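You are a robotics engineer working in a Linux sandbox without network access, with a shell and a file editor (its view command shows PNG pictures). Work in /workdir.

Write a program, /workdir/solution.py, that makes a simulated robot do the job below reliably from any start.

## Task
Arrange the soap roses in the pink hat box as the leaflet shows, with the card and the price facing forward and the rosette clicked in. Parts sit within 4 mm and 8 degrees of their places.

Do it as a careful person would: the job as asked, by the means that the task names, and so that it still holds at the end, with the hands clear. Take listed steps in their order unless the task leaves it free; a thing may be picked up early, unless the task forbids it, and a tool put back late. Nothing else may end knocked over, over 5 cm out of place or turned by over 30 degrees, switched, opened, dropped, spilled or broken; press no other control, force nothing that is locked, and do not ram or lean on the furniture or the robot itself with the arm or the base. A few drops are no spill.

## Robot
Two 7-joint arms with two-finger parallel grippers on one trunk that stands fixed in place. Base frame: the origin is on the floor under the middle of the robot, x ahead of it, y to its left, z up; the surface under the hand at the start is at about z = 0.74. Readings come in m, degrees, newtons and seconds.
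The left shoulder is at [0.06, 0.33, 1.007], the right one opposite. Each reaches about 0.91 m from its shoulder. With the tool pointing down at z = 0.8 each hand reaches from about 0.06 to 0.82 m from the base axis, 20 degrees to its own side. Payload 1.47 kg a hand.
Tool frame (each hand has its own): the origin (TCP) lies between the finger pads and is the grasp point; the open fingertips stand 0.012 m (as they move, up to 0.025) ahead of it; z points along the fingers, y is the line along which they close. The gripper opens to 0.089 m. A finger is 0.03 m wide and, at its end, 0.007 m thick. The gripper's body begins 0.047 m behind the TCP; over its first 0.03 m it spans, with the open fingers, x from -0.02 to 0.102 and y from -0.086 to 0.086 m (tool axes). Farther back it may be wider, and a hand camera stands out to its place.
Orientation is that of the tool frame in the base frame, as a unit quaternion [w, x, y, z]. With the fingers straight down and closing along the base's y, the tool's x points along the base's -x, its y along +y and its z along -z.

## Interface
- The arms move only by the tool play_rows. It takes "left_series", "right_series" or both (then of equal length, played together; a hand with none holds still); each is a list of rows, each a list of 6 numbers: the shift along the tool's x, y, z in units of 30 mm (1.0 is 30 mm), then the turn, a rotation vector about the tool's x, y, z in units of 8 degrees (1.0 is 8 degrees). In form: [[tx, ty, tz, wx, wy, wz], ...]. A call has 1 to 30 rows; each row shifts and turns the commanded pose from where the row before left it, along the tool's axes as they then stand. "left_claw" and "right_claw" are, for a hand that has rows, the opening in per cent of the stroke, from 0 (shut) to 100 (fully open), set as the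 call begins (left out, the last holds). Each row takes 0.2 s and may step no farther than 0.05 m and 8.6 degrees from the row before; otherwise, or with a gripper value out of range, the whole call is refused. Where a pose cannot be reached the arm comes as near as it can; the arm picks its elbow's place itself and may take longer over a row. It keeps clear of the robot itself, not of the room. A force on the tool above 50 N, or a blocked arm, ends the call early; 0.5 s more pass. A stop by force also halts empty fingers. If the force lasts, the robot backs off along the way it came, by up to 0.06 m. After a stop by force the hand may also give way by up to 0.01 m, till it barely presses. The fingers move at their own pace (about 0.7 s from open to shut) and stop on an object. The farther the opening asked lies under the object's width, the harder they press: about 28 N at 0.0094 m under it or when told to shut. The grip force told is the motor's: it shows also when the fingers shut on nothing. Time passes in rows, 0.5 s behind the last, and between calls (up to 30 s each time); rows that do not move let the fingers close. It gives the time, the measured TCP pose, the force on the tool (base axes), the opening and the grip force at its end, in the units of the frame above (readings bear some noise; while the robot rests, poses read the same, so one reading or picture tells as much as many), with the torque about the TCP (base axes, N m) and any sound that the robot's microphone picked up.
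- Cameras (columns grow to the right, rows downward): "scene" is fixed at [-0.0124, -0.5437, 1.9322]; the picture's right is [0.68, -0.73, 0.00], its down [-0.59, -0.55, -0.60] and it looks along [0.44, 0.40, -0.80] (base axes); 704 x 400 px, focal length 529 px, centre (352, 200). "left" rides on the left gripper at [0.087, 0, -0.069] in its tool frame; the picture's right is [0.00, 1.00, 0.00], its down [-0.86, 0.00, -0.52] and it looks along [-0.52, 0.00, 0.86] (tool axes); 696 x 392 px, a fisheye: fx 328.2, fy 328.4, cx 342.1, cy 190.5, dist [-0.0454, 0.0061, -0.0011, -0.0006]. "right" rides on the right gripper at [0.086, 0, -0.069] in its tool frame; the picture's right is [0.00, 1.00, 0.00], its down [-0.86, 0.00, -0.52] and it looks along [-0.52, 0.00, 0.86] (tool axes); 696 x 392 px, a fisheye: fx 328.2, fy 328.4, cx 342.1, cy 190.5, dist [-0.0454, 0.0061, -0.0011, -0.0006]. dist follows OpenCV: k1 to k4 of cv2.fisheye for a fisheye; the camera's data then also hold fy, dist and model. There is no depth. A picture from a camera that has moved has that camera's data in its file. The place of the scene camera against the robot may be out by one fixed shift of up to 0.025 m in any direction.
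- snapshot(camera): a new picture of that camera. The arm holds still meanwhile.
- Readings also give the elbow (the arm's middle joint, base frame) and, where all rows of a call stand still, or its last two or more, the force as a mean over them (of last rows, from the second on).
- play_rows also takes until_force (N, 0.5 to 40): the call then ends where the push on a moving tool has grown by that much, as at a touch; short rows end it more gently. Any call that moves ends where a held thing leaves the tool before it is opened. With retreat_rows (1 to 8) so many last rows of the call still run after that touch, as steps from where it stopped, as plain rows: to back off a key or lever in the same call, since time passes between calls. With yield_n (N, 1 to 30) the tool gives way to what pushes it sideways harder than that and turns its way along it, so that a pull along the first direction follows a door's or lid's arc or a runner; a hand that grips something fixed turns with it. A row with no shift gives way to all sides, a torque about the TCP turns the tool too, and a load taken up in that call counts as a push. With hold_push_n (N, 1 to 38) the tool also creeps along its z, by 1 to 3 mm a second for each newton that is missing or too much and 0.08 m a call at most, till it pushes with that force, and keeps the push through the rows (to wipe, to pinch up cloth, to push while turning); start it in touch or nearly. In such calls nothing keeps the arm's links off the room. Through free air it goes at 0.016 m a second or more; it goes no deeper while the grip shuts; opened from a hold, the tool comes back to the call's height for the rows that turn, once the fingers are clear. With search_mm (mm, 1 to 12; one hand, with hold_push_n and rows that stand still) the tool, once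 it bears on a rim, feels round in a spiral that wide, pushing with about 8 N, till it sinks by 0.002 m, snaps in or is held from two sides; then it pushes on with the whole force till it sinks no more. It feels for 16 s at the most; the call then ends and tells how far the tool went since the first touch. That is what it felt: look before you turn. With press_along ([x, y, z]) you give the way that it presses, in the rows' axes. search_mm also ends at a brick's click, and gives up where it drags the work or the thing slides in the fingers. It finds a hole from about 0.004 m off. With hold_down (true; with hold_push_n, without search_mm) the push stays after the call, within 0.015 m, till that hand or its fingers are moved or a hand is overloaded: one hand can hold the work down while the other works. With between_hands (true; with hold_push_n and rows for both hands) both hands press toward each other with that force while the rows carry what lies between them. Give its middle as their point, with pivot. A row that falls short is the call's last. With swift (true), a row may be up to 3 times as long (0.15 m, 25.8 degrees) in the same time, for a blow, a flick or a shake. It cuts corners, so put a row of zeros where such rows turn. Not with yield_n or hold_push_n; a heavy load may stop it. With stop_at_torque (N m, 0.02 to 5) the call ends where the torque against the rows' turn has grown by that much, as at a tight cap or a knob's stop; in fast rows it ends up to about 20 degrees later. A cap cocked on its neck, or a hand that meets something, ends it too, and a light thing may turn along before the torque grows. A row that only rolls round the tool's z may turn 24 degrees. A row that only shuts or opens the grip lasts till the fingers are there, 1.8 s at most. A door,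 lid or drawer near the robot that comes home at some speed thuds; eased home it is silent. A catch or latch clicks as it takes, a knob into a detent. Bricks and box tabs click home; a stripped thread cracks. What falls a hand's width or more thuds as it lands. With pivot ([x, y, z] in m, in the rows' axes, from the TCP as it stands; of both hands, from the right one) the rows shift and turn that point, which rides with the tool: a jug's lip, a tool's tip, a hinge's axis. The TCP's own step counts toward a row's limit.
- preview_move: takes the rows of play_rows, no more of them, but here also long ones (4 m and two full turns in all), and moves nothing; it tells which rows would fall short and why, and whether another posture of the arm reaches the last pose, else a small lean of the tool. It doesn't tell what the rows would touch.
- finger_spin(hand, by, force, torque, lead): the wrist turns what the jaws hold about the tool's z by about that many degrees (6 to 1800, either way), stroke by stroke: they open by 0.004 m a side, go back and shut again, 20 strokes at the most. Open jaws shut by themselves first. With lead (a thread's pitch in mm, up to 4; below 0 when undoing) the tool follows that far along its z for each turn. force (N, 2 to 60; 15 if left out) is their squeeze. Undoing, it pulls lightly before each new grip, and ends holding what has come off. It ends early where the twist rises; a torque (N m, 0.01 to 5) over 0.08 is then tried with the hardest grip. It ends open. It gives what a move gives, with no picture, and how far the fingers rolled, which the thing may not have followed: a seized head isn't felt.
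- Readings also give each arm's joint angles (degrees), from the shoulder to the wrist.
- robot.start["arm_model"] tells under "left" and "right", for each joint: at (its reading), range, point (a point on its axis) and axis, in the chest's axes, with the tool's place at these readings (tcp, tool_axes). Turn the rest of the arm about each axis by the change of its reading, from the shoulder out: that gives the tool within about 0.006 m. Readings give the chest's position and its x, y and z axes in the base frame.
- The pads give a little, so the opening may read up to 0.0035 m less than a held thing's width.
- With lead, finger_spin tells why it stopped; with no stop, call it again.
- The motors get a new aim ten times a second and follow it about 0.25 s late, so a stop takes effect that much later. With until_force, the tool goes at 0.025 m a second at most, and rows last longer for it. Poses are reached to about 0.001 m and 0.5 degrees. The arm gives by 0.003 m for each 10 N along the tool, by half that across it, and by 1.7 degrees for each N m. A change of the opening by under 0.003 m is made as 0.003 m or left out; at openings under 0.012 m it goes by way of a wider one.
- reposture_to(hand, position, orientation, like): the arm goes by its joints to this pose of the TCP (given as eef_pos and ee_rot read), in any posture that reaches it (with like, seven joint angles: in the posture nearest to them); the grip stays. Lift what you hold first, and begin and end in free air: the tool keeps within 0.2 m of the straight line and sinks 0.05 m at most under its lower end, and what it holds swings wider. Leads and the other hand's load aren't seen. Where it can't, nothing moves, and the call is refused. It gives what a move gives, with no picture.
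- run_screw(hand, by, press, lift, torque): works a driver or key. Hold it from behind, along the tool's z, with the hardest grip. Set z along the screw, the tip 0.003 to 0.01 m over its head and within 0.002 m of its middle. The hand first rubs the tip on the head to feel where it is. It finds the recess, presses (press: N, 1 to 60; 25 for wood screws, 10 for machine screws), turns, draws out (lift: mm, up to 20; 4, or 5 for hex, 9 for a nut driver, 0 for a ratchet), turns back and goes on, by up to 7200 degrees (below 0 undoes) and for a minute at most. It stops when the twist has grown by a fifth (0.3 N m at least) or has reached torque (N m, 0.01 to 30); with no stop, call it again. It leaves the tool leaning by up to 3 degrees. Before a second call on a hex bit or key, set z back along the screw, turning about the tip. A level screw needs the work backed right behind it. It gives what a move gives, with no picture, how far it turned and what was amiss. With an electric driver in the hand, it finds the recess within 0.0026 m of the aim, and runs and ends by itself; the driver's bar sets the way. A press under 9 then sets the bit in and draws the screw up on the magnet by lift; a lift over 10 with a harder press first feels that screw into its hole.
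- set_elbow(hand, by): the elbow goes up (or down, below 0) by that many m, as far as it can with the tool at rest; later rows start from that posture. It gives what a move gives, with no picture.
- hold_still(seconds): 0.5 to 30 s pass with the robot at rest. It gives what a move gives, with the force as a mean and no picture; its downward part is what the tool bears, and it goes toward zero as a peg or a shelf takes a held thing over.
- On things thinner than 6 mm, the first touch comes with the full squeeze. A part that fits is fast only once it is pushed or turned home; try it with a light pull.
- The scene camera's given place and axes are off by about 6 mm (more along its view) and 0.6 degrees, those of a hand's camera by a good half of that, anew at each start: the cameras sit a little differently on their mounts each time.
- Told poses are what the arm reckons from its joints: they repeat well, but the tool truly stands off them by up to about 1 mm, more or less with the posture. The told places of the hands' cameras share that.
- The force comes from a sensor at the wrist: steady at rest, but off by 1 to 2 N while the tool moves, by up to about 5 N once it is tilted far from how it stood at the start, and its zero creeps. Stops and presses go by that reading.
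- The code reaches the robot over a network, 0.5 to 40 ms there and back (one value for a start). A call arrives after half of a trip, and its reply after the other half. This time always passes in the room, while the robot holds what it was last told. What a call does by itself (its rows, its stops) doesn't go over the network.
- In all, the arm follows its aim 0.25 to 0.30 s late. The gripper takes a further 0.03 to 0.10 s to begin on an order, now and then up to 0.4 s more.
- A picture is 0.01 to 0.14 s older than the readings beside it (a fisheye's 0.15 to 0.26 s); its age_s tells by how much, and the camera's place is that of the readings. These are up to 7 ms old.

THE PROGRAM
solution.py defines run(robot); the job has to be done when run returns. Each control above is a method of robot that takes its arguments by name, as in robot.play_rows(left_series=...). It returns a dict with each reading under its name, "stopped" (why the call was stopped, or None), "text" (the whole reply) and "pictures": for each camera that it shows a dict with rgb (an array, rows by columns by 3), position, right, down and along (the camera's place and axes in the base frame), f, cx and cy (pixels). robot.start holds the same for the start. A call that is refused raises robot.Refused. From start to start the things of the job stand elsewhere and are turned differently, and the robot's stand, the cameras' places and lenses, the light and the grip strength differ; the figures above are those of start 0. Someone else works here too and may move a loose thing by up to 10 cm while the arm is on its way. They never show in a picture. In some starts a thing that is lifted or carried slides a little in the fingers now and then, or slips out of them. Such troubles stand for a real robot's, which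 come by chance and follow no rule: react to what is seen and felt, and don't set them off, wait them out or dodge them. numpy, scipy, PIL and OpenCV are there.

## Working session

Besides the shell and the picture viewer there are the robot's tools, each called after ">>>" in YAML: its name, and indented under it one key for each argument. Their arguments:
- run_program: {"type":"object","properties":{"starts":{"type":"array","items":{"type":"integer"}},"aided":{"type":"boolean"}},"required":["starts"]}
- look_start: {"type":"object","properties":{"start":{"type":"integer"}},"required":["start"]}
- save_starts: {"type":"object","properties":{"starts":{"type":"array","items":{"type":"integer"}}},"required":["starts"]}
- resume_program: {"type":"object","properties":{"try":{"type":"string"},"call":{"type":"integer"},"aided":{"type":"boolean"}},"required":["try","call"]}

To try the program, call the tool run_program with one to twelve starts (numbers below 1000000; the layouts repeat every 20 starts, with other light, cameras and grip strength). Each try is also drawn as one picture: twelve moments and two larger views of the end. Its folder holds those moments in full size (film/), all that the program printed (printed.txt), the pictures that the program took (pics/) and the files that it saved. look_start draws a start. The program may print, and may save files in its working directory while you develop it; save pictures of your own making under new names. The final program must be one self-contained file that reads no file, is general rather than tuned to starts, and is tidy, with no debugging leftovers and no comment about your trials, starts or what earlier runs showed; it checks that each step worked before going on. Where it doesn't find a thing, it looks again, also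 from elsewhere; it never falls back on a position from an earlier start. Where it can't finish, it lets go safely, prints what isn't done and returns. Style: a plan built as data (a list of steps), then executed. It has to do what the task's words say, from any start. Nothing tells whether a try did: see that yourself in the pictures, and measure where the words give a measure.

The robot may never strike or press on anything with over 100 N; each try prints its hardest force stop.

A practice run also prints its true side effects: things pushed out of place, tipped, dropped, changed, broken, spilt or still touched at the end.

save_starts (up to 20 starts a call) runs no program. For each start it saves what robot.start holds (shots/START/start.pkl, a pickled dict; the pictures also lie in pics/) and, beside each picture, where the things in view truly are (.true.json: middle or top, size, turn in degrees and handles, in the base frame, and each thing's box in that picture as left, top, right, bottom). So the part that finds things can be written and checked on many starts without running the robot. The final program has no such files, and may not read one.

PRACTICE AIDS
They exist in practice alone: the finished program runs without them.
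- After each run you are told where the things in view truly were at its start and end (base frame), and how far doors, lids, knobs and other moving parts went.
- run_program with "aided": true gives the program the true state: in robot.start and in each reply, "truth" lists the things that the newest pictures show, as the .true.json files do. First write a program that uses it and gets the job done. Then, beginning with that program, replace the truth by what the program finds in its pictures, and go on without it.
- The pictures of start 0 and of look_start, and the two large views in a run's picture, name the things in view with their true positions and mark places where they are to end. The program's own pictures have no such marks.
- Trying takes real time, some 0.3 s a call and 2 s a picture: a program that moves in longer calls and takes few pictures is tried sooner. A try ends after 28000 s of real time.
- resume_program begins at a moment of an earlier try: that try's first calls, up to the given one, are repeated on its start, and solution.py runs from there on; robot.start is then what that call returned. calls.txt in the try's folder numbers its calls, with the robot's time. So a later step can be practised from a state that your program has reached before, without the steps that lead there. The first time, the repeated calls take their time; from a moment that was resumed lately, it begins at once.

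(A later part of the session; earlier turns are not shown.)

```bash
cd /workdir; cat src/70_job.py
```

```text
# ---------------------------------------------------------------- the job

# Where the left camera stands to look over the bench, and how far it looks back; the right one mirrors it.
SURVEY = [(0.43, 0.40, 0.25), (0.58, 0.46, 0), (0.77, 0.40, 0), (0.75, 0.13, 0), (0.57, 0.18, 0), (0.41, 0.12, 0.18)]
FINDERS = {
    'rose': find_roses,
    'rosette': lambda pictures, colour: find_rosette(pictures),
    'card': lambda pictures, colour: find_sheets(pictures, 'card', TABLE + 0.105, 0.056),
    'price': lambda pictures, colour: find_sheets(pictures, 'price', TABLE + 0.065, 0.042),
}
# How far a found thing may be off, along and about its own axes.
LYING_SLACK = {'rose': [0.004, 0.004, 0.004, 0.1, 0.1, 0], 'rosette': [0.004, 0.004, 0.004, 0.2, 0.2, 0.2]}
STANDING_SLACK = {'rose': [0.004, 0.004, 0.001, 0.02, 0.02, 0], 'rosette': LYING_SLACK['rosette'],
                  'card': [0.003, 0.003, 0.001, 0.03, 0.03, 0.08], 'price': [0.003, 0.003, 0.001, 0.03, 0.03, 0.08]}
# How far a held thing may be off, along and about the tool's axes, by the part that is held.
HELD_SLACK = {'stem': [0.002, 0.0015, 0.002, 0.02, 0.04, 0.02], 'post': [0.003, 0.0015, 0.003, 0.02, 0.12, 0.02],
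              'head': [0.002, 0.0004, 0.002, 0.006, 0.1, 0], 'rim': [0.003, 0.0005, 0.003, 0.01, 0.1, 0.05],
              'faces': [0.002, 0.0004, 0.002, 0.005, 0.06, 0.005]}
# The axis that points down when a thing is laid on the bench.
RESTS = {'riser': -Z, 'rose': X, 'rosette': X, 'price': X, 'card': X}


@dataclass
class Transfer:
    thing: Thing
    arm: Arm
    grip: Grip
    move: Move
    cost: float


class Job:
    def __init__(self, robot, places):
        self.scene, self.places = Scene(), places
        self.arms = left, right = Arm(robot, 'left', self.scene), Arm(robot, 'right', self.scene)
        left.other, right.other = right, left
        self.box, self.snapped = None, False

    @property
    def holder(self):
        return next((arm for arm in self.arms if arm.load), None)

    @property
    def seated_riser(self):
        return next((thing for thing in self.scene.things if thing.kind == 'riser' and thing.place), None)

    def thing(self, kind):
        return next((thing for thing in self.scene.things if thing.kind == kind), None)

    def filling(self, place):
        return next((thing for thing in self.scene.things if thing.place is place), None)

    def seat_of(self, place):
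        return self.thing(place.base).pose @ place.pose

    def nearest_arm(self, point):
        return self.arms[0 if point[1] > 0 else 1]

    # ---- looking

    def survey(self):
        pictures = []
        for arm in self.arms:
            arm.claw(0.0)
            arm.other.park()
            own = []
            for x, y, back in SURVEY:
                arm.go(frame([x, y * arm.side, 1.09], axes(-Z - back * X, -Y)) @ inverse(CAMERA))
                own.append(arm.look())
            if arm.camera.wood is None:
                learn_wood(arm.camera, own)
            pictures += own
        if self.box is None:
            pose = find_box(pictures)
            if pose is None:
                raise Mishap('the box is not in sight')
            for arm in self.arms[::-1]:
                self.calibrate(arm, pose)
            self.box = Thing('box', find_box(pictures))
            self.scene.things = [self.box]
        else:
            self.track_box(sorted(pictures, key=lambda picture: norm(picture.eye - self.box.at))[:4])
        self.take_stock(pictures)
        self.scene.learn_heights(pictures)

    def calibrate(self, arm, box):
        """Shows the box's holes to the hand's camera from sides and turns that differ as much as may be."""
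        arm.other.park()
        ways, tools = vantages()
        tools = shifted(tools, box[:3, 3] - 0.23 * ways)[ways[:, 2] < -0.8]
        costs, pictures = np.zeros(len(tools)), []
        for _ in range(5):
            arm.attain(lambda: arm.choose(tools[:, None], costs, [(arm.balls(), 0.02)]), 'look')
            pictures.append(arm.look())
            costs += 6 * np.exp(-(apart(tools, arm.pose) / 50) ** 2)
        if calibrate(arm.camera, pictures, box) > 1:
            raise Mishap('the box moved while the cameras were set')

    def take_stock(self, pictures):
        """Lists the loose things that are still needed."""
        things = self.scene.things = [thing for thing in self.scene.things if thing.place or thing is self.box]
        if not self.thing('riser') and (pose := find_riser(pictures, self.box.pose)) is not None:
            things.append(Thing('riser', pose))
        needed = [(place.kind, place.colour) for place in self.places if not self.filling(place) and place.kind != 'riser']
        found = [thing for kind, colour in dict.fromkeys(needed) for thing in FINDERS[kind](pictures, colour)]
        for thing in sorted(found, key=lambda thing: -thing.score):
            middle = thing.solids[0].pose[:3, 3]
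            taken = any(other.solids[0].distance(np.r_[middle[:2], other.solids[0].pose[2, 3]]) < 0.012 for other in things)
            if (thing.kind, thing.colour) in needed and not taken and thing.score > 0.2:
                needed.remove((thing.kind, thing.colour))
                things.append(thing)
        if rosette := self.thing('rosette'):
            if not rosette.place:
                self.orient(rosette, nearest_views(pictures, rosette.at, 4))

    def orient(self, rosette, pictures):
        """Finds the way that the pin of the lying rosette points."""
        middle = rosette.solids[0].pose[:3, 3]
        sight = Sight(rosette.coats, pictures, rosette.pose, step=0.0008)
        starts = [frame(middle, axes(way, -Z)) @ frame(-SOLIDS['rosette'][0].pose[:3, 3]) for way in ring(1, 8)]
        poses = np.array([sight.fit(pose, [0.003] * 3 + [0.3] * 3, shifted(pose, middle - pose[:3, 3]), 12) for pose in starts])
        rosette.pose = poses[sight.score(poses).argmax()]

    def locate(self, thing, pictures):
        """Measures a thing that is about where it was thought to be."""
        holder = self.holder if thing.held else None
        if thing.kind == 'riser':
            pose, count = fit_ring(pictures, INNER_HOLES, thing.pose, [0.01, 0.01, 0.005, 0.05, 0.05, 0.2])
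            found = count >= 6
        else:
            sight = Sight(thing.coats, pictures, thing.pose)
            slack = HELD_SLACK[thing.held] if holder else STANDING_SLACK[thing.kind] if thing.upright else LYING_SLACK[thing.kind]
            pose = sight.fit(thing.pose, slack, holder.pads if holder else None)
            match = sight.match(pose)
            found = match.mean(0).min() > (0.3 if thing.held == 'head' else 0.45) and match[-1].max() > 0.3
        if not found:
            raise Mishap(f'the {thing.name} is not where it was expected')
        thing.pose = pose
        if holder:
            holder.hold(thing, holder.grip)

    def measure_box(self, pictures):
        """The box's pose by its open holes, and how many of the holes in sight bear that out and how many do not."""
        holes, riser = OUTER_HOLES, self.seated_riser
        sightings = [(picture, find_holes(picture, self.box.at + 0.014 * Z, 0.11)) for picture in pictures]
        if riser:
            holes = np.r_[holes, carry(inverse(self.box.pose) @ riser.pose, np.r_[INNER_HOLES, [TUBE * Z]])]
            sightings += [(picture, find_holes(picture, riser.at + TUBE * Z, 0.02, 'paper')) for picture in pictures]
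        pose, count = fit_holes(sightings, holes, self.box.pose, np.array([0.002, 0.002, 0.0005, 0, 0, 0.01]))
        return pose, count, sum(len(pixels) for _, pixels in sightings) - count

    def align(self, pictures):
        """Corrects the place of the box and all in it; tells whether the pictures show it there."""
        pose, agree, disagree = self.measure_box(pictures)
        if agree > disagree:
            self.move_box(pose)
        return agree > disagree

    def track_box(self, pictures):
        """Finds the box after it may have been shifted: roughly by its foam and its roses, then by its holes."""
        roses = [thing for thing in self.scene.things if thing.place and thing.kind == 'rose']
        foam = carry(self.box.pose, np.r_[ring(0.088, 20), ring(0.045, 10, RISER_HEIGHT * bool(self.seated_riser))])
        for rose in roses:
            foam = foam[norm((foam - rose.at)[:, :2]) > 0.035]
        marks = [('foam', foam), *[(rose.colour, rose.at + ring(0.014, 6, 0.03)) for rose in roses]]
        shifts = level_grid(0, 0.13, 0.004).reshape(-1, 1, 3)
        score = sum(vote(pictures, colour, shifts + points).sum(1) for colour, points in marks)
        pose = shifted(self.box.pose, shifts[score.argmax(), 0])
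        before = self.box.pose
        for trial in (fit_ring(pictures, OUTER_HOLES, pose, [0.01, 0.01, 0.0005, 0, 0, 0.1], 0.02)[0], pose, before):
            self.move_box(trial)
            if self.align(pictures):
                return True
        return False

    def find_box_again(self, arm):
        arm.other.park()
        for _ in range(2):
            if self.track_box([arm.view(self.box.at, [-Z + 0.25 * side * Y], distance=0.27) for side in (1, -1)]):
                return
        raise Mishap('the box is not in sight')

    def move_box(self, pose):
        change = pose @ inverse(self.box.pose)
        for thing in self.scene.things:
            if thing.place or thing is self.box:
                thing.pose = change @ thing.pose

    # ---- planning

    def plan_take(self, arm, thing, grip):
        """The best way in to the thing and up again: hover, near, grip, lifted."""
        held = bool(thing.held)
        tools = (thing.pose @ grip.rolls[:, None] @ grip.holds).reshape(-1, 4, 4)
        costs = np.tile(grip.costs, len(grip.rolls)) + (0 if held else (angle(tools[:, :3, 2], -Z) / 35) ** 2)
        paths = np.stack([tools @ frame(-0.055 * Z), tools @ frame(-0.025 * Z), tools, shifted(tools, (0 if held else 0.05) * Z)], 1)
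        spheres = gripper_balls(grip.opened)
        needs = [(spheres, 0.008), (spheres, 0.0005), (spheres, 0.0005), (spheres, -0.01)]
        return arm.choose(paths, costs, needs, ignore=[] if held else [arm.other])

    def plan_put(self, arm, place, hold):
        """The best way down to the place for a thing with this hold: hover, let go."""
        seating = place.seating
        tools = self.seat_of(place) @ spins(seating.turns) @ hold
        paths = np.stack([shifted(tools, seating.hover * Z), shifted(tools, max(seating.drop, 0) * Z)], 1)
        spheres = gripper_balls(LAST_GRIPS[place.kind].loose)
        return arm.choose(paths, np.zeros(len(tools)), [(spheres, 0.012), (spheres, -0.001)], ignore=[arm.other])

    def last_grip(self, arm, place):
        """The grip by which this arm can put a thing in the place; each hold bears the cost of that."""
        grip = LAST_GRIPS[place.kind]
        puts = [self.plan_put(arm, place, hold) for hold in grip.holds]
        return replace(grip, costs=grip.costs + [put.cost if put else np.inf for put in puts])

    def plan_transfer(self, place, things):
        """Which thing goes to the place, by which hands and with which grips."""
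        lasts, plans = {arm: self.last_grip(arm, place) for arm in self.arms}, []
        for thing in things:
            for arm in self.arms:
                ways = [(lasts[arm], 0 if thing.upright else 5)]
                if not thing.upright:
                    ways += [(grip, 1 + lasts[arm.other].costs.min()) for grip in FIRST_GRIPS.get(thing.kind, [])]
                for grip, more in ways:
                    if more < np.inf and (move := self.plan_take(arm, thing, grip)):
                        plans.append(Transfer(thing, arm, grip, move, move.cost + more))
            if any(plan.cost < 5 for plan in plans):
                break
        return min(plans, key=lambda plan: plan.cost, default=None)

    # ---- picking up

    def side_views(self, arm, thing, move, count):
        """Pictures from beside the line of sight that the hand will have when it hovers over the thing."""
        hover = move.poses[0]
        sight = unit(thing.at - carry(hover, CAMERA[:3, 3]))
        wishes = [sight + side * 0.8 * hover[:3, 1] for side in (1, -1)]
        return [arm.view(thing.at, some, move, [thing]) for some in ([wishes] if count == 1 else [wishes[:1], wishes[1:]])]

    def close_on(self, arm, thing, grip):
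        """Goes in to the measured thing and shuts the fingers."""
        move = arm.attain(lambda: self.plan_take(arm, thing, grip), f'grip the {thing.name}')
        arm.claw(grip.opened)
        if arm.slide(move.poses[2], guard=4) > 0.003 and arm.slide(move.poses[2], guard=4) > 0.003:
            arm.slide(move.poses[0])
            arm.barred.append(move.poses[0])
            raise Mishap(f'the fingers met something at the {thing.name}')
        arm.claw(grip.shut)
        if not grip.feels[0] < arm.width < grip.feels[1]:
            arm.claw(grip.opened)
            arm.slide(move.poses[0])
            raise Mishap(f'the fingers missed the {thing.name}')
        if grip.sits is not None:
            thing.pose = arm.pose @ inverse(grip.sits[move.option % len(grip.sits)])
        arm.hold(thing, grip)
        return move

    def pick_up(self, arm, thing, grip, move):
        """Measures the thing from the side and from above, grips it and lifts it."""
        arm.other.park()
        pictures = self.side_views(arm, thing, move, 1 if thing.kind == 'rose' else 2)
        if thing.kind == 'rosette' and not thing.upright:
            self.orient(thing, pictures)
        arm.attain(lambda: self.plan_take(arm, thing, grip), f'grip the {thing.name}')
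        arm.claw(grip.opened)
        self.locate(thing, pictures + [arm.look()])
        arm.slide(self.close_on(arm, thing, grip).poses[3])

    def fetch(self, place):
        """Gets a thing for the place into a hand that can put it in."""
        if not self.holder:
            things = [thing for thing in self.scene.things if place.takes(thing) and not thing.place]
            if not things:
                raise Mishap('it is not in sight')
            plan = self.plan_transfer(place, sorted(things, key=lambda thing: (not thing.upright, norm(thing.at - self.box.at))))
            if plan is None:
                raise Mishap('no hand can bring it there')
            self.pick_up(plan.arm, plan.thing, plan.grip, plan.move)
        if self.holder.load.held != LAST_GRIPS[place.kind].part:
            self.hand_over(self.holder, self.last_grip(self.holder.other, place))
        return self.holder

    def plan_offer(self, giver, grip):
        """Where the giver holds its thing out aslant, so that the other hand can take it from above."""
        held = inverse(giver.held_at)
        options = grid([0.39, 0.45], [0.08, 0.2, -0.02], [0.94, 1.0], [50, 70], [0, -30, 30], [0, -30, 30])
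        poses = np.array([frame([x, y * giver.side, z], axes(turn(Z, swing) @ turn(X, slope * giver.side) @ -Z, -Z)
                                @ turn(Z, roll - azimuth(held[:3, 2]))) for x, y, z, slope, swing, roll in options])
        costs = np.abs(options - options[0]) @ [4, 4, 6, 0.01, 0.015, 0.015]
        costs += 2 * (norm((poses[:, :3, 3] - self.box.at)[:, :2]) < BOX_RADIUS + 0.05)
        paths = np.stack([poses @ held, poses @ held @ frame(-0.06 * Z)], 1)
        for _ in range(10):
            offer = giver.choose(paths, costs, [(giver.balls(), 0.03), (giver.balls(), 0.015)])
            if offer is None:
                break
            with giver.as_if(offer):
                move = self.plan_take(giver.other, giver.load, grip)
            if move:
                return offer
            costs += 3 * np.exp(-(apart(poses, poses[offer.option]) / 25) ** 2)
        return None

    def hand_over(self, giver, grip):
        thing, taker = giver.load, giver.other
        taker.park()
        offer = giver.attain(lambda: self.plan_offer(giver, grip), f'hold out the {thing.name}')
        wishes = [0.7 * side * giver.pose[:3, 1] - Z for side in (1, -1)]
        pictures = [taker.view(thing.solids[0].pose[:3, 3], wishes, self.plan_take(taker, thing, grip), [thing])]
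        if thing.kind == 'rosette':
            taker.attain(lambda: self.plan_take(taker, thing, grip), f'take the {thing.name}')
            taker.claw(grip.opened)
            pictures.append(taker.look())
        self.locate(thing, pictures)
        self.close_on(taker, thing, grip)
        giver.let_go()
        giver.slide(offer.poses[1])
        giver.park()

    # ---- putting in

    def inspect(self, arm, swing):
        """Pictures of the held thing that the other hand's camera takes from the side."""
        target = carry(arm.load.pose, 0.02 * Z)
        sides = [side * unit(arm.pose[:3, 1] * [1, 1, 0]) for side in (1, -1)]
        swings = (-35, 35) if arm.load.kind == 'rosette' else (swing,)
        pictures = [arm.other.view(target, [turn(Z, swing) @ side - 0.45 * Z for side in sides]) for swing in swings]
        arm.other.park()
        return pictures

    def tie(self, picture, point):
        """Shifts a picture so that the box's holes show the point where it is thought to be."""
        pose, agree, disagree = self.measure_box([picture])
        if agree > max(disagree, 1):
            picture.told = shifted(picture.told, point - carry(pose @ inverse(self.box.pose), point))
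        return picture

    def feel_in(self, arm, place, option):
        """Feels for the opening round about the place and lowers the held thing into it."""
        seating = place.seating
        tool = self.seat_of(place) @ spins(seating.turns)[option] @ inverse(arm.held_at)
        for offset in np.r_[[0 * Z], ring(0.0024, 6)[[0, 3, 1, 4, 2, 5]]]:
            arm.slide(shifted(tool, offset + (seating.meets + 0.006) * Z), guard=4)
            short = arm.probe(shifted(tool, offset + seating.drop * Z))
            if arm.pose[2, 3] - tool[2, 3] < seating.inside:
                if short > 0.003 - min(seating.drop, 0):
                    arm.probe(shifted(arm.aim, -short * Z), guard=7)
                if seating.rest:
                    arm.probe(shifted(arm.aim, -seating.rest * unit(self.seat_of(place)[:3, 2] * [1, 1, 0])))
                return True
        arm.slide(shifted(tool, seating.hover * Z))
        return False

    def seat(self, arm, place):
        """Lowers the held thing into its place and lets go."""
        thing, searched = arm.load, False
        for swing in (0, 35, -35, 0):
            arm.other.park()
            move = arm.attain(lambda: self.plan_put(arm, place, inverse(arm.held_at)), f'put the {thing.name} in')
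            pictures = [] if thing.kind == 'riser' else self.inspect(arm, swing)
            searched = not self.align([arm.look()]) and not searched
            if searched:
                self.find_box_again(arm.other)
                continue
            if pictures:
                self.locate(thing, [self.tie(picture, self.seat_of(place)[:3, 3]) for picture in pictures])
            if self.feel_in(arm, place, move.option):
                arm.let_go()
                thing.pose, thing.place = self.seat_of(place), place
                arm.slide(shifted(arm.aim, 0.06 * Z))
                return thing
        raise Mishap(f'the {thing.name} does not go in')

    def shows(self, thing, pictures):
        """Whether the pictures show the thing in its place."""
        if not self.align(pictures) and len(pictures) > 1:
            self.track_box(pictures)
        if thing.kind == 'riser':
            thing.pose, count = fit_ring(pictures, INNER_HOLES, thing.pose, [0.01, 0.01, 0.005, 0.05, 0.05, 0.2])
            return count >= 6 and norm(thing.at - self.seat_of(thing.place)[:3, 3]) < 0.005 and angle(thing.pose[:3, 2], Z) < 3
        sight = Sight(thing.coats[-1:], pictures, thing.pose)
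        return sight.match(sight.fit(thing.pose, [0.001, 0.001, 0.001, 0, 0, 0])).max() > 0.55

    def verify(self, arm, thing):
        """Checks that the thing stays in its place; a doubt is settled by closer looks."""
        if thing.kind == 'rose' and self.shows(thing, [arm.look()]):
            return
        ahead = -self.box.pose[:3, 0] * (0.1 if thing.kind in ('riser', 'rose') else 0.7)
        aside = self.box.pose[:3, 1]
        for swing in (0.4, 0.2):
            if self.shows(thing, [arm.view(thing.at, [ahead + side * swing * aside - Z], ignore=[thing], distance=0.2) for side in (1, -1)]):
                return
        self.scene.forget(thing)
        raise Mishap(f'the {thing.name} is not in its place')

    def put(self, place):
        arm = self.fetch(place)
        arm.heard = ''
        thing = self.seat(arm, place)
        self.snapped |= thing.kind == 'rosette' and 'snap' in arm.heard
        self.verify(arm, thing)

    def click_in(self):
        """Presses the rosette's post down with the shut fingertips till it snaps."""
        rosette = self.thing('rosette')
        if self.snapped:
            return
        if not rosette or not rosette.place:
            raise Mishap('the rosette is not in its socket')

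        def plan():
            tips = rosette.pose @ frame([-0.002, 0, -0.005]) @ spins(2) @ frame(-reach(0) * Z)
            return arm.choose(np.stack([shifted(tips, 0.05 * Z), tips], 1), np.zeros(2), [(gripper_balls(0), -1)] * 2)

        arm = min(self.arms, key=lambda arm: norm(arm.pose[:3, 3] - rosette.at))
        arm.other.park()
        arm.claw(0.0)
        arm.attain(plan, 'press the rosette')
        if not self.align([arm.look()]):
            self.find_box_again(arm)
        move, arm.heard = arm.attain(plan, 'press the rosette'), ''
        arm.slide(shifted(move.poses[1], 0.012 * Z), guard=4)
        for force in (8, 15, 22, 29):
            arm.probe(shifted(move.poses[1], -0.001 * force * Z), guard=force)
            if 'snap' in arm.heard or arm.pose[2, 3] < move.poses[1][2, 3] - 0.0035:
                break
        arm.slide(move.poses[0])
        self.snapped = 'snap' in arm.heard
        self.verify(arm, rosette)
        if not self.snapped:
            raise Mishap('the rosette does not click in')

    # ---- the box's turn, and mending

    def face_box(self):
        """Turns the box by its key if its front does not face the robot."""
        def swing():
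            return wrap(180 - azimuth(self.box.pose[:3, 0]))

        if abs(swing()) > 40:
            self.turn_box(swing())
        if abs(swing()) > 40:
            raise Mishap('the box still faces away')

    def turn_box(self, swing):
        """Lifts the box a little by its key and turns it on the spot."""
        def plan():
            tools = (box.pose @ BY_KEY.rolls[:, None] @ BY_KEY.holds).reshape(-1, 4, 4)
            ways = [np.array([frame(box.at + 0.01 * Z, turn(Z, share * by)) @ frame(-box.at) for share in np.linspace(0, 1, 7)])
                    for by in (swing, swing - 360 * np.sign(swing))]
            paths = np.concatenate([np.concatenate([shifted(tools, 0.06 * Z)[:, None], tools[:, None], way @ tools[:, None]], 1) for way in ways])
            costs = np.concatenate([np.tile(BY_KEY.costs, len(BY_KEY.rolls)) + extra for extra in (0, 1)])
            return arm.choose(paths, costs, [(gripper_balls(BY_KEY.opened), 0.005)] * paths.shape[1], ignore=[box])

        box, arm = self.box, self.nearest_arm(self.box.at)
        self.find_box_again(arm)
        arm.attain(plan, 'turn the box')
        arm.claw(BY_KEY.opened)
        if not self.align([arm.look()]):
            raise Mishap('the box is not where it was expected')
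        move = arm.attain(plan, 'turn the box')
        try:
            if arm.slide(move.poses[1], guard=4) > 0.003:
                raise Mishap('the fingers met something at the key')
            arm.claw(BY_KEY.shut)
            if not BY_KEY.feels[0] < arm.width < BY_KEY.feels[1]:
                raise Mishap('the fingers missed the key')
            arm.hold(box, BY_KEY)
            for pose in move.poses[2:]:
                arm.slide(pose)
            arm.slide(shifted(arm.aim, -0.011 * Z), guard=5)
        finally:
            arm.load = None
            arm.claw(BY_KEY.loose)
            arm.slide(shifted(arm.aim, 0.06 * Z))
            box.pose = frame(np.r_[box.at[:2], FOAM], turn(Z, azimuth(box.pose[:3, 0])))
        pose = find_box([arm.view(box.at, [-Z + 0.4 * side * Y], distance=0.22) for side in (1, -1)])
        if pose is None:
            raise Mishap('the box is not in sight')
        box.pose = pose

    def plan_set_down(self, arm):
        """A way to lay the held thing low on a free part of the bench: hover, just above it."""
        thing, spheres = arm.load, arm.balls()
        spots = grid(np.arange(0.3, 0.6, 0.03), np.arange(-0.48, 0.5, 0.04), [TABLE + 0.07])
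        costs = 100 * (0.07 - self.scene.distance(spots, [thing])) + 2 * norm(spots - [0.36, 0.2 * arm.side, TABLE])
        spots, costs = spots[np.argsort(costs)[:8]] * [1, 1, 0], np.sort(costs)[:8]
        tools = np.concatenate([frame(R=axes(way, Y + 0.1 * X)) @ spins(12) for way in vantages()[0][::12]])
        lows = carry(tools, spheres[:, :3])[..., 2] - spheres[:, 3] - RACKS * (spheres[:, 2] < -0.03)
        tools = shifted(tools, (TABLE + 0.004 - lows.min(1))[:, None] * Z)
        middles = (tools @ arm.held_at @ SOLIDS[thing.kind][0].pose)[:, :3, 3]
        rests = (middles[:, 2] - TABLE) / 0.008 + (angle((tools @ arm.held_at)[:, :3, :3] @ RESTS[thing.kind], -Z) / 30) ** 2 * (thing.kind != 'rose')
        tools = np.concatenate([shifted(tools, spot - middles * [1, 1, 0]) for spot in spots])
        paths = np.stack([shifted(tools, 0.07 * Z), tools], 1)
        return arm.choose(paths, (costs[:, None] + rests).ravel(), [(spheres, 0.012), (spheres, 0.0)])

    def set_down(self, arm):
        arm.other.park()
        move = arm.attain(lambda: self.plan_set_down(arm), f'set the {arm.load.name} down')
        arm.slide(shifted(move.poses[1], -0.002 * Z), guard=4)
        arm.let_go()
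        arm.slide(arm.aim @ frame(-0.05 * Z))

    def recover(self, place):
        """Gets to know again where everything is. A held thing is kept for one more try at its place."""
        arm = self.holder
        if arm and place and place.takes(arm.load) and not arm.load.retried:
            arm.load.retried = True
            self.find_box_again(arm.other)
            return
        if arm:
            self.set_down(arm)
        self.survey()

    def finish(self):
        if self.holder:
            self.set_down(self.holder)
        for arm in self.arms:
            arm.park()
```

```bash
cd /workdir; cat src/50_arm.py src/60_grips.py src/90_plan.py
```

```text
# ---------------------------------------------------------------- the arms

class Mishap(Exception):
    """Something went wrong that looking again and another try may mend."""


class NoWay(Mishap):
    """An arm cannot get to a pose."""


def gripper_balls(width):
    pad, tip = width / 2, reach(width)
    finger = np.r_[balls(0.0035, [-0.0125, -0.004, 0.004, 0.0125], [pad + 0.0035], [tip - 0.0035, tip - 0.011]),
                   balls(0.0065, [-0.0095, 0, 0.0095], [pad + 0.0065], tip - np.array([0.018, 0.028, 0.038])),
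                   balls(0.012, [0], [pad + 0.014], [tip - 0.05]), balls(0.012, [0], [pad + 0.04], [tip - 0.07])]
    return np.r_[finger, finger * [1, -1, 1, 1], balls(0.028, [0], [-0.028, 0, 0.028], [-0.075]),
                 balls(0.022, [0.055, 0.092], [0], [-0.08]), balls(0.025, [-0.038], [0], [-0.1]),
                 balls(0.043, [0], [0], [-0.12, -0.16, -0.2, -0.24])]


@cache
def vantages():
    """Directions to look along, and for each the tool's pose with the camera at the origin."""
    ways = np.concatenate([unit(ring(np.sin(a), n, -np.cos(a))) for a, n in zip(np.radians([0, 17, 33, 48, 63, 80]), [1, 6, 12, 12, 12, 12])])
    aimed = frame(R=turn(X, -10)) @ inverse(CAMERA)
    return np.repeat(ways, 12, 0), np.concatenate([frame(R=axes(way, Y + 0.1 * X)) @ spins(12) @ aimed for way in ways])


@dataclass
class Move:
    """A way for the tool: its poses, the joint angles at the first, how awkward it is and which option it was."""
    poses: np.ndarray
    q: np.ndarray
    cost: float
    option: int


class Arm:
    def __init__(self, robot, name, scene):
        self.robot, self.name, self.scene = robot, name, scene
        self.side = 1 if name == 'left' else -1
        self.kinematics = Kinematics(robot.start['arm_model'][name], np.array(robot.start['chest position']))
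        self.camera = Camera()
        self.other = self.load = self.held_at = self.grip = None
        self.heard, self.barred = '', []
        self.read(robot.start)
        self.aim, self.asked = self.pose, STROKE
        self.rest = frame([0.3, 0.44 * self.side, 1.08], axes(-Z, X))

    @property
    def pads(self):
        return self.pose @ frame((reach(self.width) - 0.008) * Z)

    def read(self, reply):
        w, *v = reply[self.name + '_ee_rot']
        self.pose = frame(reply[self.name + '_eef_pos'], Rotation.from_quat([*v, w]).as_matrix())
        self.q = np.radians(reply[self.name + '_joint angles'])
        self.width = reply[self.name + '_grip_width']
        self.heard += str(reply.get('heard') or '')
        if self.load:
            self.load.pose = self.pose @ self.held_at

    def note(self, reply):
        """Takes in the reply to a call; gives why the call was stopped, if it was."""
        stopped = reply.get('stopped') or ''
        for arm in (self.other, self):
            arm.read(reply)
        for arm in (self, self.other):
            if arm.load and ('left the tool' in stopped or arm.width < arm.grip.feels[0]):
                self.aim = self.pose
                raise Mishap(f'the {arm.lose().name} slipped out of the fingers')
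        return stopped

    @contextmanager
    def as_if(self, move):
        """Lets plans be made as if the arm stood where the move begins."""
        def stand(pose, q):
            self.pose, self.q, self.load.pose = pose, q, pose @ self.held_at

        real = self.pose, self.q
        stand(move.poses[0], move.q)
        yield
        stand(*real)

    def hold(self, thing, grip):
        self.load, self.grip, self.held_at, thing.held = thing, grip, inverse(self.pose) @ thing.pose, grip.part

    def lose(self):
        thing, self.load = self.load, None
        thing.held = ''
        self.scene.forget(thing)
        return thing

    # ---- clearance

    def balls(self):
        """Spheres that fill the gripper and its load, in the tool frame."""
        load = [part.balls(self.held_at) for part in SOLIDS[self.load.kind]] if self.load else []
        return np.concatenate([gripper_balls(self.width), *load])

    def links(self, q):
        joints = self.kinematics.forward(q)[2]
        share = np.linspace(0, 1, 6)[:, None]
        return np.concatenate([joints[:, None, a] * (1 - share) + joints[:, None, b] * share for a, b in ((3, 4), (4, 5))], 1)

    def distance(self, points, ignore=()):
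        """How far the points are from the bench's things and the other arm."""
        flat, other = points.reshape(-1, 3), self.other
        spheres = np.r_[carry_balls(other.pose, gripper_balls(other.width)), np.c_[other.links(other.q[None])[0], [0.055] * 12]]
        gaps = self.scene.distance(flat, (*ignore, self.load))
        near = np.flatnonzero(cdist(flat, spheres[::8, :3]).min(1) < (0 if other in ignore else 0.25))
        gaps[near] = np.minimum(gaps[near], (cdist(flat[near], spheres[:, :3]) - spheres[:, 3]).min(1, initial=1))
        return gaps.reshape(points.shape[:-1])

    def clearance(self, poses, spheres, ignore=()):
        """The room round the spheres at each pose; the gripper's bulk also stays above the wooden racks."""
        points = carry(poses, spheres[:, :3])
        gaps = np.minimum(self.distance(points, ignore), points[..., 2] - TABLE - RACKS * (spheres[:, 2] < -0.03))
        return (gaps - spheres[:, 3]).min(1)

    def link_clearance(self, q, ignore=()):
        return self.distance(self.links(q), ignore).min(1) - 0.05

    # ---- planning

    def choose(self, paths, costs, needs, near=None, ignore=()):
        """The least awkward of the paths that the arm can follow; needs gives each pose's spheres and least clearance."""
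        near = self.q if near is None else near
        for pose in self.barred:
            costs = costs + 5 * ((norm(paths[:, 0, :3, 3] - pose[:3, 3]) < 0.04) & (apart(paths[:, 0], pose) < 25))
        order = np.argsort(costs)[:min(700, np.isfinite(costs).sum())]
        if not len(order):
            return None
        room = np.min([self.clearance(paths[order, k], spheres, ignore) - least for k, (spheres, least) in enumerate(needs)], 0)
        costs = costs.copy()
        costs[order] += 1.5 * ramp(room, 0.008, 0)
        order = sorted(order[room > 0], key=costs.__getitem__)
        best = None
        for batch in (order[k:k + 60] for k in range(0, len(order), 60)):
            if best and best.cost < costs[batch[0]] + 0.6:
                break
            first, reached = self.kinematics.solve(paths[batch, 0])
            batch, first = np.array(batch)[reached], first[reached]
            if not len(batch):
                continue
            q, strain = first, 0
            for poses in paths[batch].swapaxes(0, 1):
                q, reached = self.kinematics.follow(poses, q, steps=8)
                ends = ramp(np.minimum(q - self.kinematics.low, self.kinematics.high - q), 0.3, 0).sum(1)
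                strain = np.maximum(strain, np.where(reached & (self.link_clearance(q, ignore) > 0.005), ends, np.inf))
            total = costs[batch] + strain + 0.15 * np.abs(first - near).max(1) + 0.3 * np.abs(first[:, 2])
            k = total.argmin()
            if total[k] < (best.cost if best else np.inf):
                best = Move(paths[batch[k]], first[k], total[k], batch[k])
        return best

    def sweep(self, start, end):
        """The joint angles and the tool's poses on the straight way between two postures."""
        q = np.linspace(start, end, 3 + int(np.abs(end - start).max() / 0.06))
        return q, self.kinematics.forward(q)[0]

    def routes(self, goal):
        """Lists of postures that lead to the goal through free air, the shortest first."""
        spheres = self.balls()

        def room(start, end):
            q, poses = self.sweep(start, end)
            return np.minimum(self.clearance(poses, spheres), self.link_clearance(q) + 0.01)

        def above(q):
            pose = self.kinematics.forward(q[None])[0][0]
            back = unit((self.kinematics.shoulder - pose[:3, 3]) * [1, 1, 0])
            lifts = [0.06 * Z, 0.14 * Z, 0.08 * Z + 0.06 * back, 0.16 * Z + 0.12 * back, -0.1 * pose[:3, 2], 0.1 * self.side * Y]
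            raised, reached = self.kinematics.follow(np.array([shifted(pose, lift) for lift in lifts]), np.tile(q, (len(lifts), 1)))
            return [[]] + [[q] for q in raised[reached]]

        least = min(0.018, room(self.q, self.q)[0] - 0.001, room(goal, goal)[0] - 0.001)
        if room(self.q, goal).min() > least:
            yield [goal]
        between = self.kinematics.solve([shifted(self.rest, [0.05, -self.side * y, 0.04]) for y in (0, 0.2)])[0]
        between[:, 6] = (self.q[6] + goal[6]) / 2
        ways = [[self.q, *a, *b, *c, goal] for a, b, c in itertools.product(above(self.q), [[], *between[:, None]], above(goal))]
        clear = {}
        for way in sorted(ways[1:], key=lambda way: (norm(np.diff(way, axis=0)) + 0.2).sum()):
            for leg in zip(way, way[1:]):
                key = np.r_[leg].tobytes()
                if key not in clear:
                    clear[key] = room(*leg).min() > least
                if not clear[key]:
                    break
            else:
                yield way[1:]

    # ---- moving

    def swing(self, goal, pose=None):
        """Goes by the joints, in pieces that keep near to a straight line."""
        q, poses = self.sweep(self.q, goal)
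        way = poses[:, :3, 3]
        if norm(way - np.linspace(way[0], way[-1], len(way))).max() > 0.14 or way[:, 2].min() < min(way[[0, -1], 2]) - 0.035:
            self.swing(q[len(q) // 2])
            return self.swing(goal, pose)
        pose = poses[-1] if pose is None else pose
        x, y, z, w = Rotation.from_matrix(pose[:3, :3]).as_quat().tolist()
        stopped = self.note(self.robot.reposture_to(hand=self.name, position=pose[:3, 3].tolist(), orientation=[w, x, y, z],
                                                    like=np.degrees(goal).tolist()))
        self.settle_aim(pose, stopped)
        if stopped:
            raise Mishap(f'the {self.name} arm was stopped on its way: {stopped}')

    def travel(self, move):
        """Takes the tool through free air to where the move begins."""
        pose = move.poses[0]
        if norm(pose[:3, 3] - self.aim[:3, 3]) < 0.025 and apart(pose, self.aim) < 15 and abs(move.q[6] - self.q[6]) < 1:
            self.slide(pose)
            return
        for way in itertools.islice(self.routes(move.q), 5):
            start = self.q
            try:
                for q in way[:-1]:
                    self.swing(q)
                return self.swing(move.q, pose)
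            except self.robot.Refused:
                if np.abs(self.q - start).max() > 0.02:
                    break
        self.barred.append(pose)
        raise NoWay(f'the {self.name} arm found no free way')

    def attain(self, plan, purpose):
        """Goes to where the planned move begins; plans anew if there is no way to there."""
        for _ in range(4):
            if move := plan():
                with suppress(NoWay):
                    self.travel(move)
                    return move
        raise Mishap(f'the {self.name} hand has no room to {purpose}')

    def go(self, pose):
        q, reached = self.kinematics.solve(pose)
        if not reached[0]:
            raise Mishap(f'the {self.name} arm cannot reach a pose')
        self.travel(Move(pose[None], q[0], 0, 0))

    def park(self):
        if norm(self.pose[:3, 3] - self.rest[:3, 3]) > 0.01:
            self.go(self.rest)

    def settle_aim(self, target, stopped):
        """Rows start from the commanded pose; that is the measured one once a move has fallen short."""
        short = stopped or norm(self.pose[:3, 3] - target[:3, 3]) > 0.003 or apart(self.pose, target) > 2
        self.aim = self.pose if short else target

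    def slide(self, target, guard=None, pace=0.025):
        """Moves the tool straight, so far a row and till a touch if guarded; gives how far short of the target it ends."""
        step = inverse(self.aim) @ target
        twist = Rotation.from_matrix(step[:3, :3]).as_rotvec()
        count = min(1 + int(max(norm(step[:3, 3]) / pace, np.degrees(norm(twist)) / 7)), 30)
        shifts = Rotation.from_rotvec(np.outer(np.arange(count), -twist / count)).apply(step[:3, 3] / count)
        rows = np.c_[shifts / 0.03, np.tile(np.degrees(twist) / count / 8, (count, 1))]
        options = {'until_force': guard} if guard else {}
        stopped = self.note(self.robot.play_rows(**{self.name + '_series': rows.tolist()}, **options))
        if guard and not stopped:
            self.aim = target
        else:
            self.settle_aim(target, stopped)
        return norm(self.pose[:3, 3] - target[:3, 3])

    def probe(self, target, guard=5.0):
        """Slides so slowly that a touch does not shift the load in the fingers."""
        return self.slide(target, guard, pace=0.001)

    def claw(self, width):
        if width != self.asked:
            self.asked = width
            self.note(self.robot.play_rows(**{self.name + '_series': [[0] * 6], self.name + '_claw': 100 * width / STROKE}))

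    def let_go(self):
        thing, self.load = self.load, None
        if thing is not self.other.load:
            thing.held = ''
        self.claw(self.grip.loose)

    def look(self):
        self.note(self.robot.hold_still(seconds=0.5))
        return Picture(self.robot.snapshot(camera=self.name)['pictures'][self.name], self.camera, self.width)

    def view(self, target, wishes, like=None, ignore=(), distance=0.17):
        """A picture of the target, taken as nearly along one of the wished directions as may be."""
        pose, q = (like.poses[0], like.q) if like else (self.pose, self.q)
        ways, tools = vantages()
        ranges = np.repeat([distance, distance + 0.05], len(ways))
        ways = np.r_[ways, ways]
        tools = shifted(np.r_[tools, tools], target - ranges[:, None] * ways)
        hidden = self.distance(target - np.arange(0.035, 0.15, 0.012)[:, None] * ways[:, None], ignore).min(1)
        costs = (angle(ways[:, None], np.array(wishes)).min(1) / 22) ** 2 + apart(tools, pose) / 100 \
            + 10 * (ranges - distance) + 3 * ramp(hidden, 0.012, 0) + np.maximum(-tools[:, 0, 2], 0)
        self.attain(lambda: self.choose(tools[:, None], costs, [(self.balls(), 0.015)], q), 'look')
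        return self.look()
# ---------------------------------------------------------------- grips and places

@dataclass
class Grip:
    """A way to hold a thing. The holds are tool poses in its frame; a roll turns them about its z axis.

    Where the pads turn the thing as they shut, sits gives the holds that it ends in.
    """
    holds: np.ndarray
    costs: np.ndarray
    rolls: np.ndarray
    part: str
    opened: float
    shut: float
    feels: tuple
    loose: float
    sits: np.ndarray = None


def grip(part, way, points, depths, flips, leans, rolls, twists=None, **openings):
    """The fingers come this way and reach so deep beyond one of the points; later choices cost more."""
    sits, holds, costs = [], [], []
    for (i, point), (j, depth), (k, flip), lean in itertools.product(enumerate(points), enumerate(depths), enumerate(flips), leans):
        for twist in twists or [0]:
            sits.append(frame(point, way @ turn(Z, flip) @ turn(Y, lean)) @ frame((depth - reach(openings['shut'])) * Z))
            holds.append(sits[-1] @ frame(R=turn(Z, twist)))
            costs.append(0.4 * (i + j) + 0.1 * k + (lean / 22) ** 2 + abs(twist) / 7)
    return Grip(np.array(holds), np.array(costs), rolls, part, sits=twists and np.array(sits), **openings)


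BY_KEY = grip('key', axes(-Z, Y), [[0.0017, 0, 0.0025]], [0], [0, 180], [0, -15, 15], spins(5),
              opened=0.05, shut=0.0, feels=(0.028, 0.038), loose=0.05)

# The grips by which things are put in.
LAST_GRIPS = {
    'riser': grip('tube', axes(-Z, X), [0.008 * Z], [0], [0], [0, -15, 15], spins(24),
                  opened=0.036, shut=0.009, feels=(0.0105, 0.019), loose=0.036),
    'rose': grip('head', np.eye(3), [-0.023 * Z], [0], [0], [0, -10, 10, -20, 20, -30, 30, -40, 40], spins(24),
                 opened=0.056, shut=0.033, feels=(0.036, 0.046), loose=0.048),
    'rosette': grip('rim', np.eye(3), [[0.025, 0, -0.0055]], [0.009], [180, 0], [0, -10, 10], spins(1),
                    opened=0.058, shut=0.024, feels=(0.025, 0.05), loose=0.058),
    'price': grip('faces', axes(Z, Y), [0.001 * Z], [0], [0, 180], [0, -15, 15], spins(1),
                  opened=0.016, shut=0.0, feels=(0.0006, 0.005), loose=0.012),
    'card': grip('faces', axes(Z, Y), [-0.002 * Z], [0], [0, 180], [0, -15, 15, -30, 30], spins(1),
                 opened=0.016, shut=0.0, feels=(0.0006, 0.005), loose=0.012),
}

# The grips by which lying things are picked up for the other hand; the twisted ones serve where room is short.
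FIRST_GRIPS = {
    'rose': [grip('stem', axes(-X, Z), [0.021 * Z, 0.028 * Z], [0.009, 0.006, 0.0035], [0, 180], [0, -15, 15, -30, 30], spins(24), [0],
                  opened=0.016, shut=0.0, feels=(0.002, 0.009), loose=0.024),
             grip('stem', axes(-X, Z), [0.026 * Z], [0.006, 0.0035], [0, 180], [0, -15, 15], spins(24), [-20, 20, -40, 40],
                  opened=0.04, shut=0.0, feels=(0.002, 0.009), loose=0.024)],
    'rosette': [grip('post', axes(X, Z), [0.003 * Z], [0.011, 0.007], [0, 180], [0, -15, 15, -30, 30], spins(30)[[0, 1, -1]], [0],
                     opened=0.026, shut=0.0, feels=(0.004, 0.013), loose=0.022),
                grip('post', axes(X, Z), [0.003 * Z], [0.008], [0, 180], [0, -15, 15], spins(18)[[0, 1, -1]], [-20, 20, -40, 40],
                     opened=0.046, shut=0.0, feels=(0.004, 0.013), loose=0.022)],
}


@dataclass
class Seating:
    """Heights over its seat at which a thing hovers, meets its opening, is surely in and is let go.

    It fits in so many turns. With rest, it is moved so far the way it leans, to lie against its hole's rim.
    """
    hover: float
    meets: float
    inside: float
    drop: float
    turns: int = 1
    rest: float = 0.0


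@dataclass(eq=False)
class Place:
    """Where a thing belongs, in the frame of the box or of the riser."""
    kind: str
    base: str
    pose: np.ndarray
    seating: Seating
    colour: str = ''

    def takes(self, thing):
        return (thing.kind, thing.colour) == (self.kind, self.colour)


def standing(point):
    return frame(point, axes(-Z, X))


def leaning(hole, depth, slope):
    """A rose in this hole. It leans outward a little, which leaves room for its neighbours."""
    up = unit(Z + slope * unit(hole))
    return frame(hole - depth * Z + 0.041 * up, axes(-up, X))


ON_KEY = Place('riser', 'box', frame(RISER_HEIGHT * Z), Seating(0.06, 0.010, 0.013, 0.006, 5))
IN_SOCKET = Place('rosette', 'box', standing(SOCKET + 0.006 * Z), Seating(0.07, 0.017, 0.007, 0.002))
IN_POCKET = Place('price', 'box', standing(POCKET + 0.035 * Z), Seating(0.07, 0.023, 0.010, -0.002))
IN_FOAM = [Place('rose', 'box', leaning(hole, 0.024, 0.06), Seating(0.10, 0.024, 0.017, 0.010, 24), ('pink', 'cream')[k % 2])
           for k, hole in enumerate(OUTER_HOLES)]
IN_RISER = [Place('rose', 'riser', leaning(hole, 0.018, 0.08), Seating(0.10, 0.018, 0.010, -0.005, 24, 0.002), 'red')
            for hole in INNER_HOLES]
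IN_TUBE = Place('card', 'riser', standing(0.086 * Z), Seating(0.10, 0.037, 0.020, -0.014))
# ---------------------------------------------------------------- the plan

TRIES, MOST_MISHAPS = 4, 30


@dataclass(eq=False)
class Step:
    """Stages are taken in their order; within a stage a step that fails is put off behind the others."""
    stage: int
    name: str
    action: object
    place: Place = None


def far_first(places):
    return sorted(enumerate(places, 1), key=lambda numbered: numbered[1].pose[0, 3])


PLAN = [
    Step(0, 'look over the bench', Job.survey),
    Step(1, 'turn the box to the front', Job.face_box),
    Step(2, 'riser on the key', Job.put, ON_KEY),
    Step(3, 'rosette in its socket', Job.put, IN_SOCKET),
    Step(4, 'rosette clicked in', Job.click_in),
    Step(5, 'price in its pocket', Job.put, IN_POCKET),
    *[Step(6, f'{place.colour} rose in outer hole {k}', Job.put, place) for k, place in far_first(IN_FOAM)],
    *[Step(7, f'red rose in inner hole {k}', Job.put, place) for k, place in far_first(IN_RISER)],
    Step(8, 'card in the tube', Job.put, IN_TUBE),
    Step(9, 'hands clear', Job.finish),
]


def run(robot):
    job = Job(robot, [step.place for step in PLAN if step.place])
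    finished, failures, shaken = set(), Counter(), False

    def is_done(step):
        return job.filling(step.place) if step.place else step in finished

    def is_due(step):
        if step.action == Job.survey or step.action == Job.finish:
            return failures[step] < TRIES
        has_base = job.box and (not step.place or step.place.base == 'box' or job.seated_riser)
        return has_base and failures[step] < TRIES and failures.total() < MOST_MISHAPS

    def urgency(step):
        in_hand = job.holder and step.place and step.place.takes(job.holder.load)
        return step.stage, not in_hand, failures[step]

    while due := [step for step in PLAN if not is_done(step) and is_due(step)]:
        step = min(due, key=urgency)
        try:
            if shaken and step.action not in (Job.survey, Job.finish):
                job.recover(step.place)
            step.action(job, *[step.place] if step.place else [])
            finished.add(step)
            shaken = False
        except (Mishap, robot.Refused) as mishap:
            print(f'{step.name}: {mishap}')
            failures[step] += 1
            shaken = True
    for step in PLAN:
        if not is_done(step):
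            print('not done:', step.name)
```

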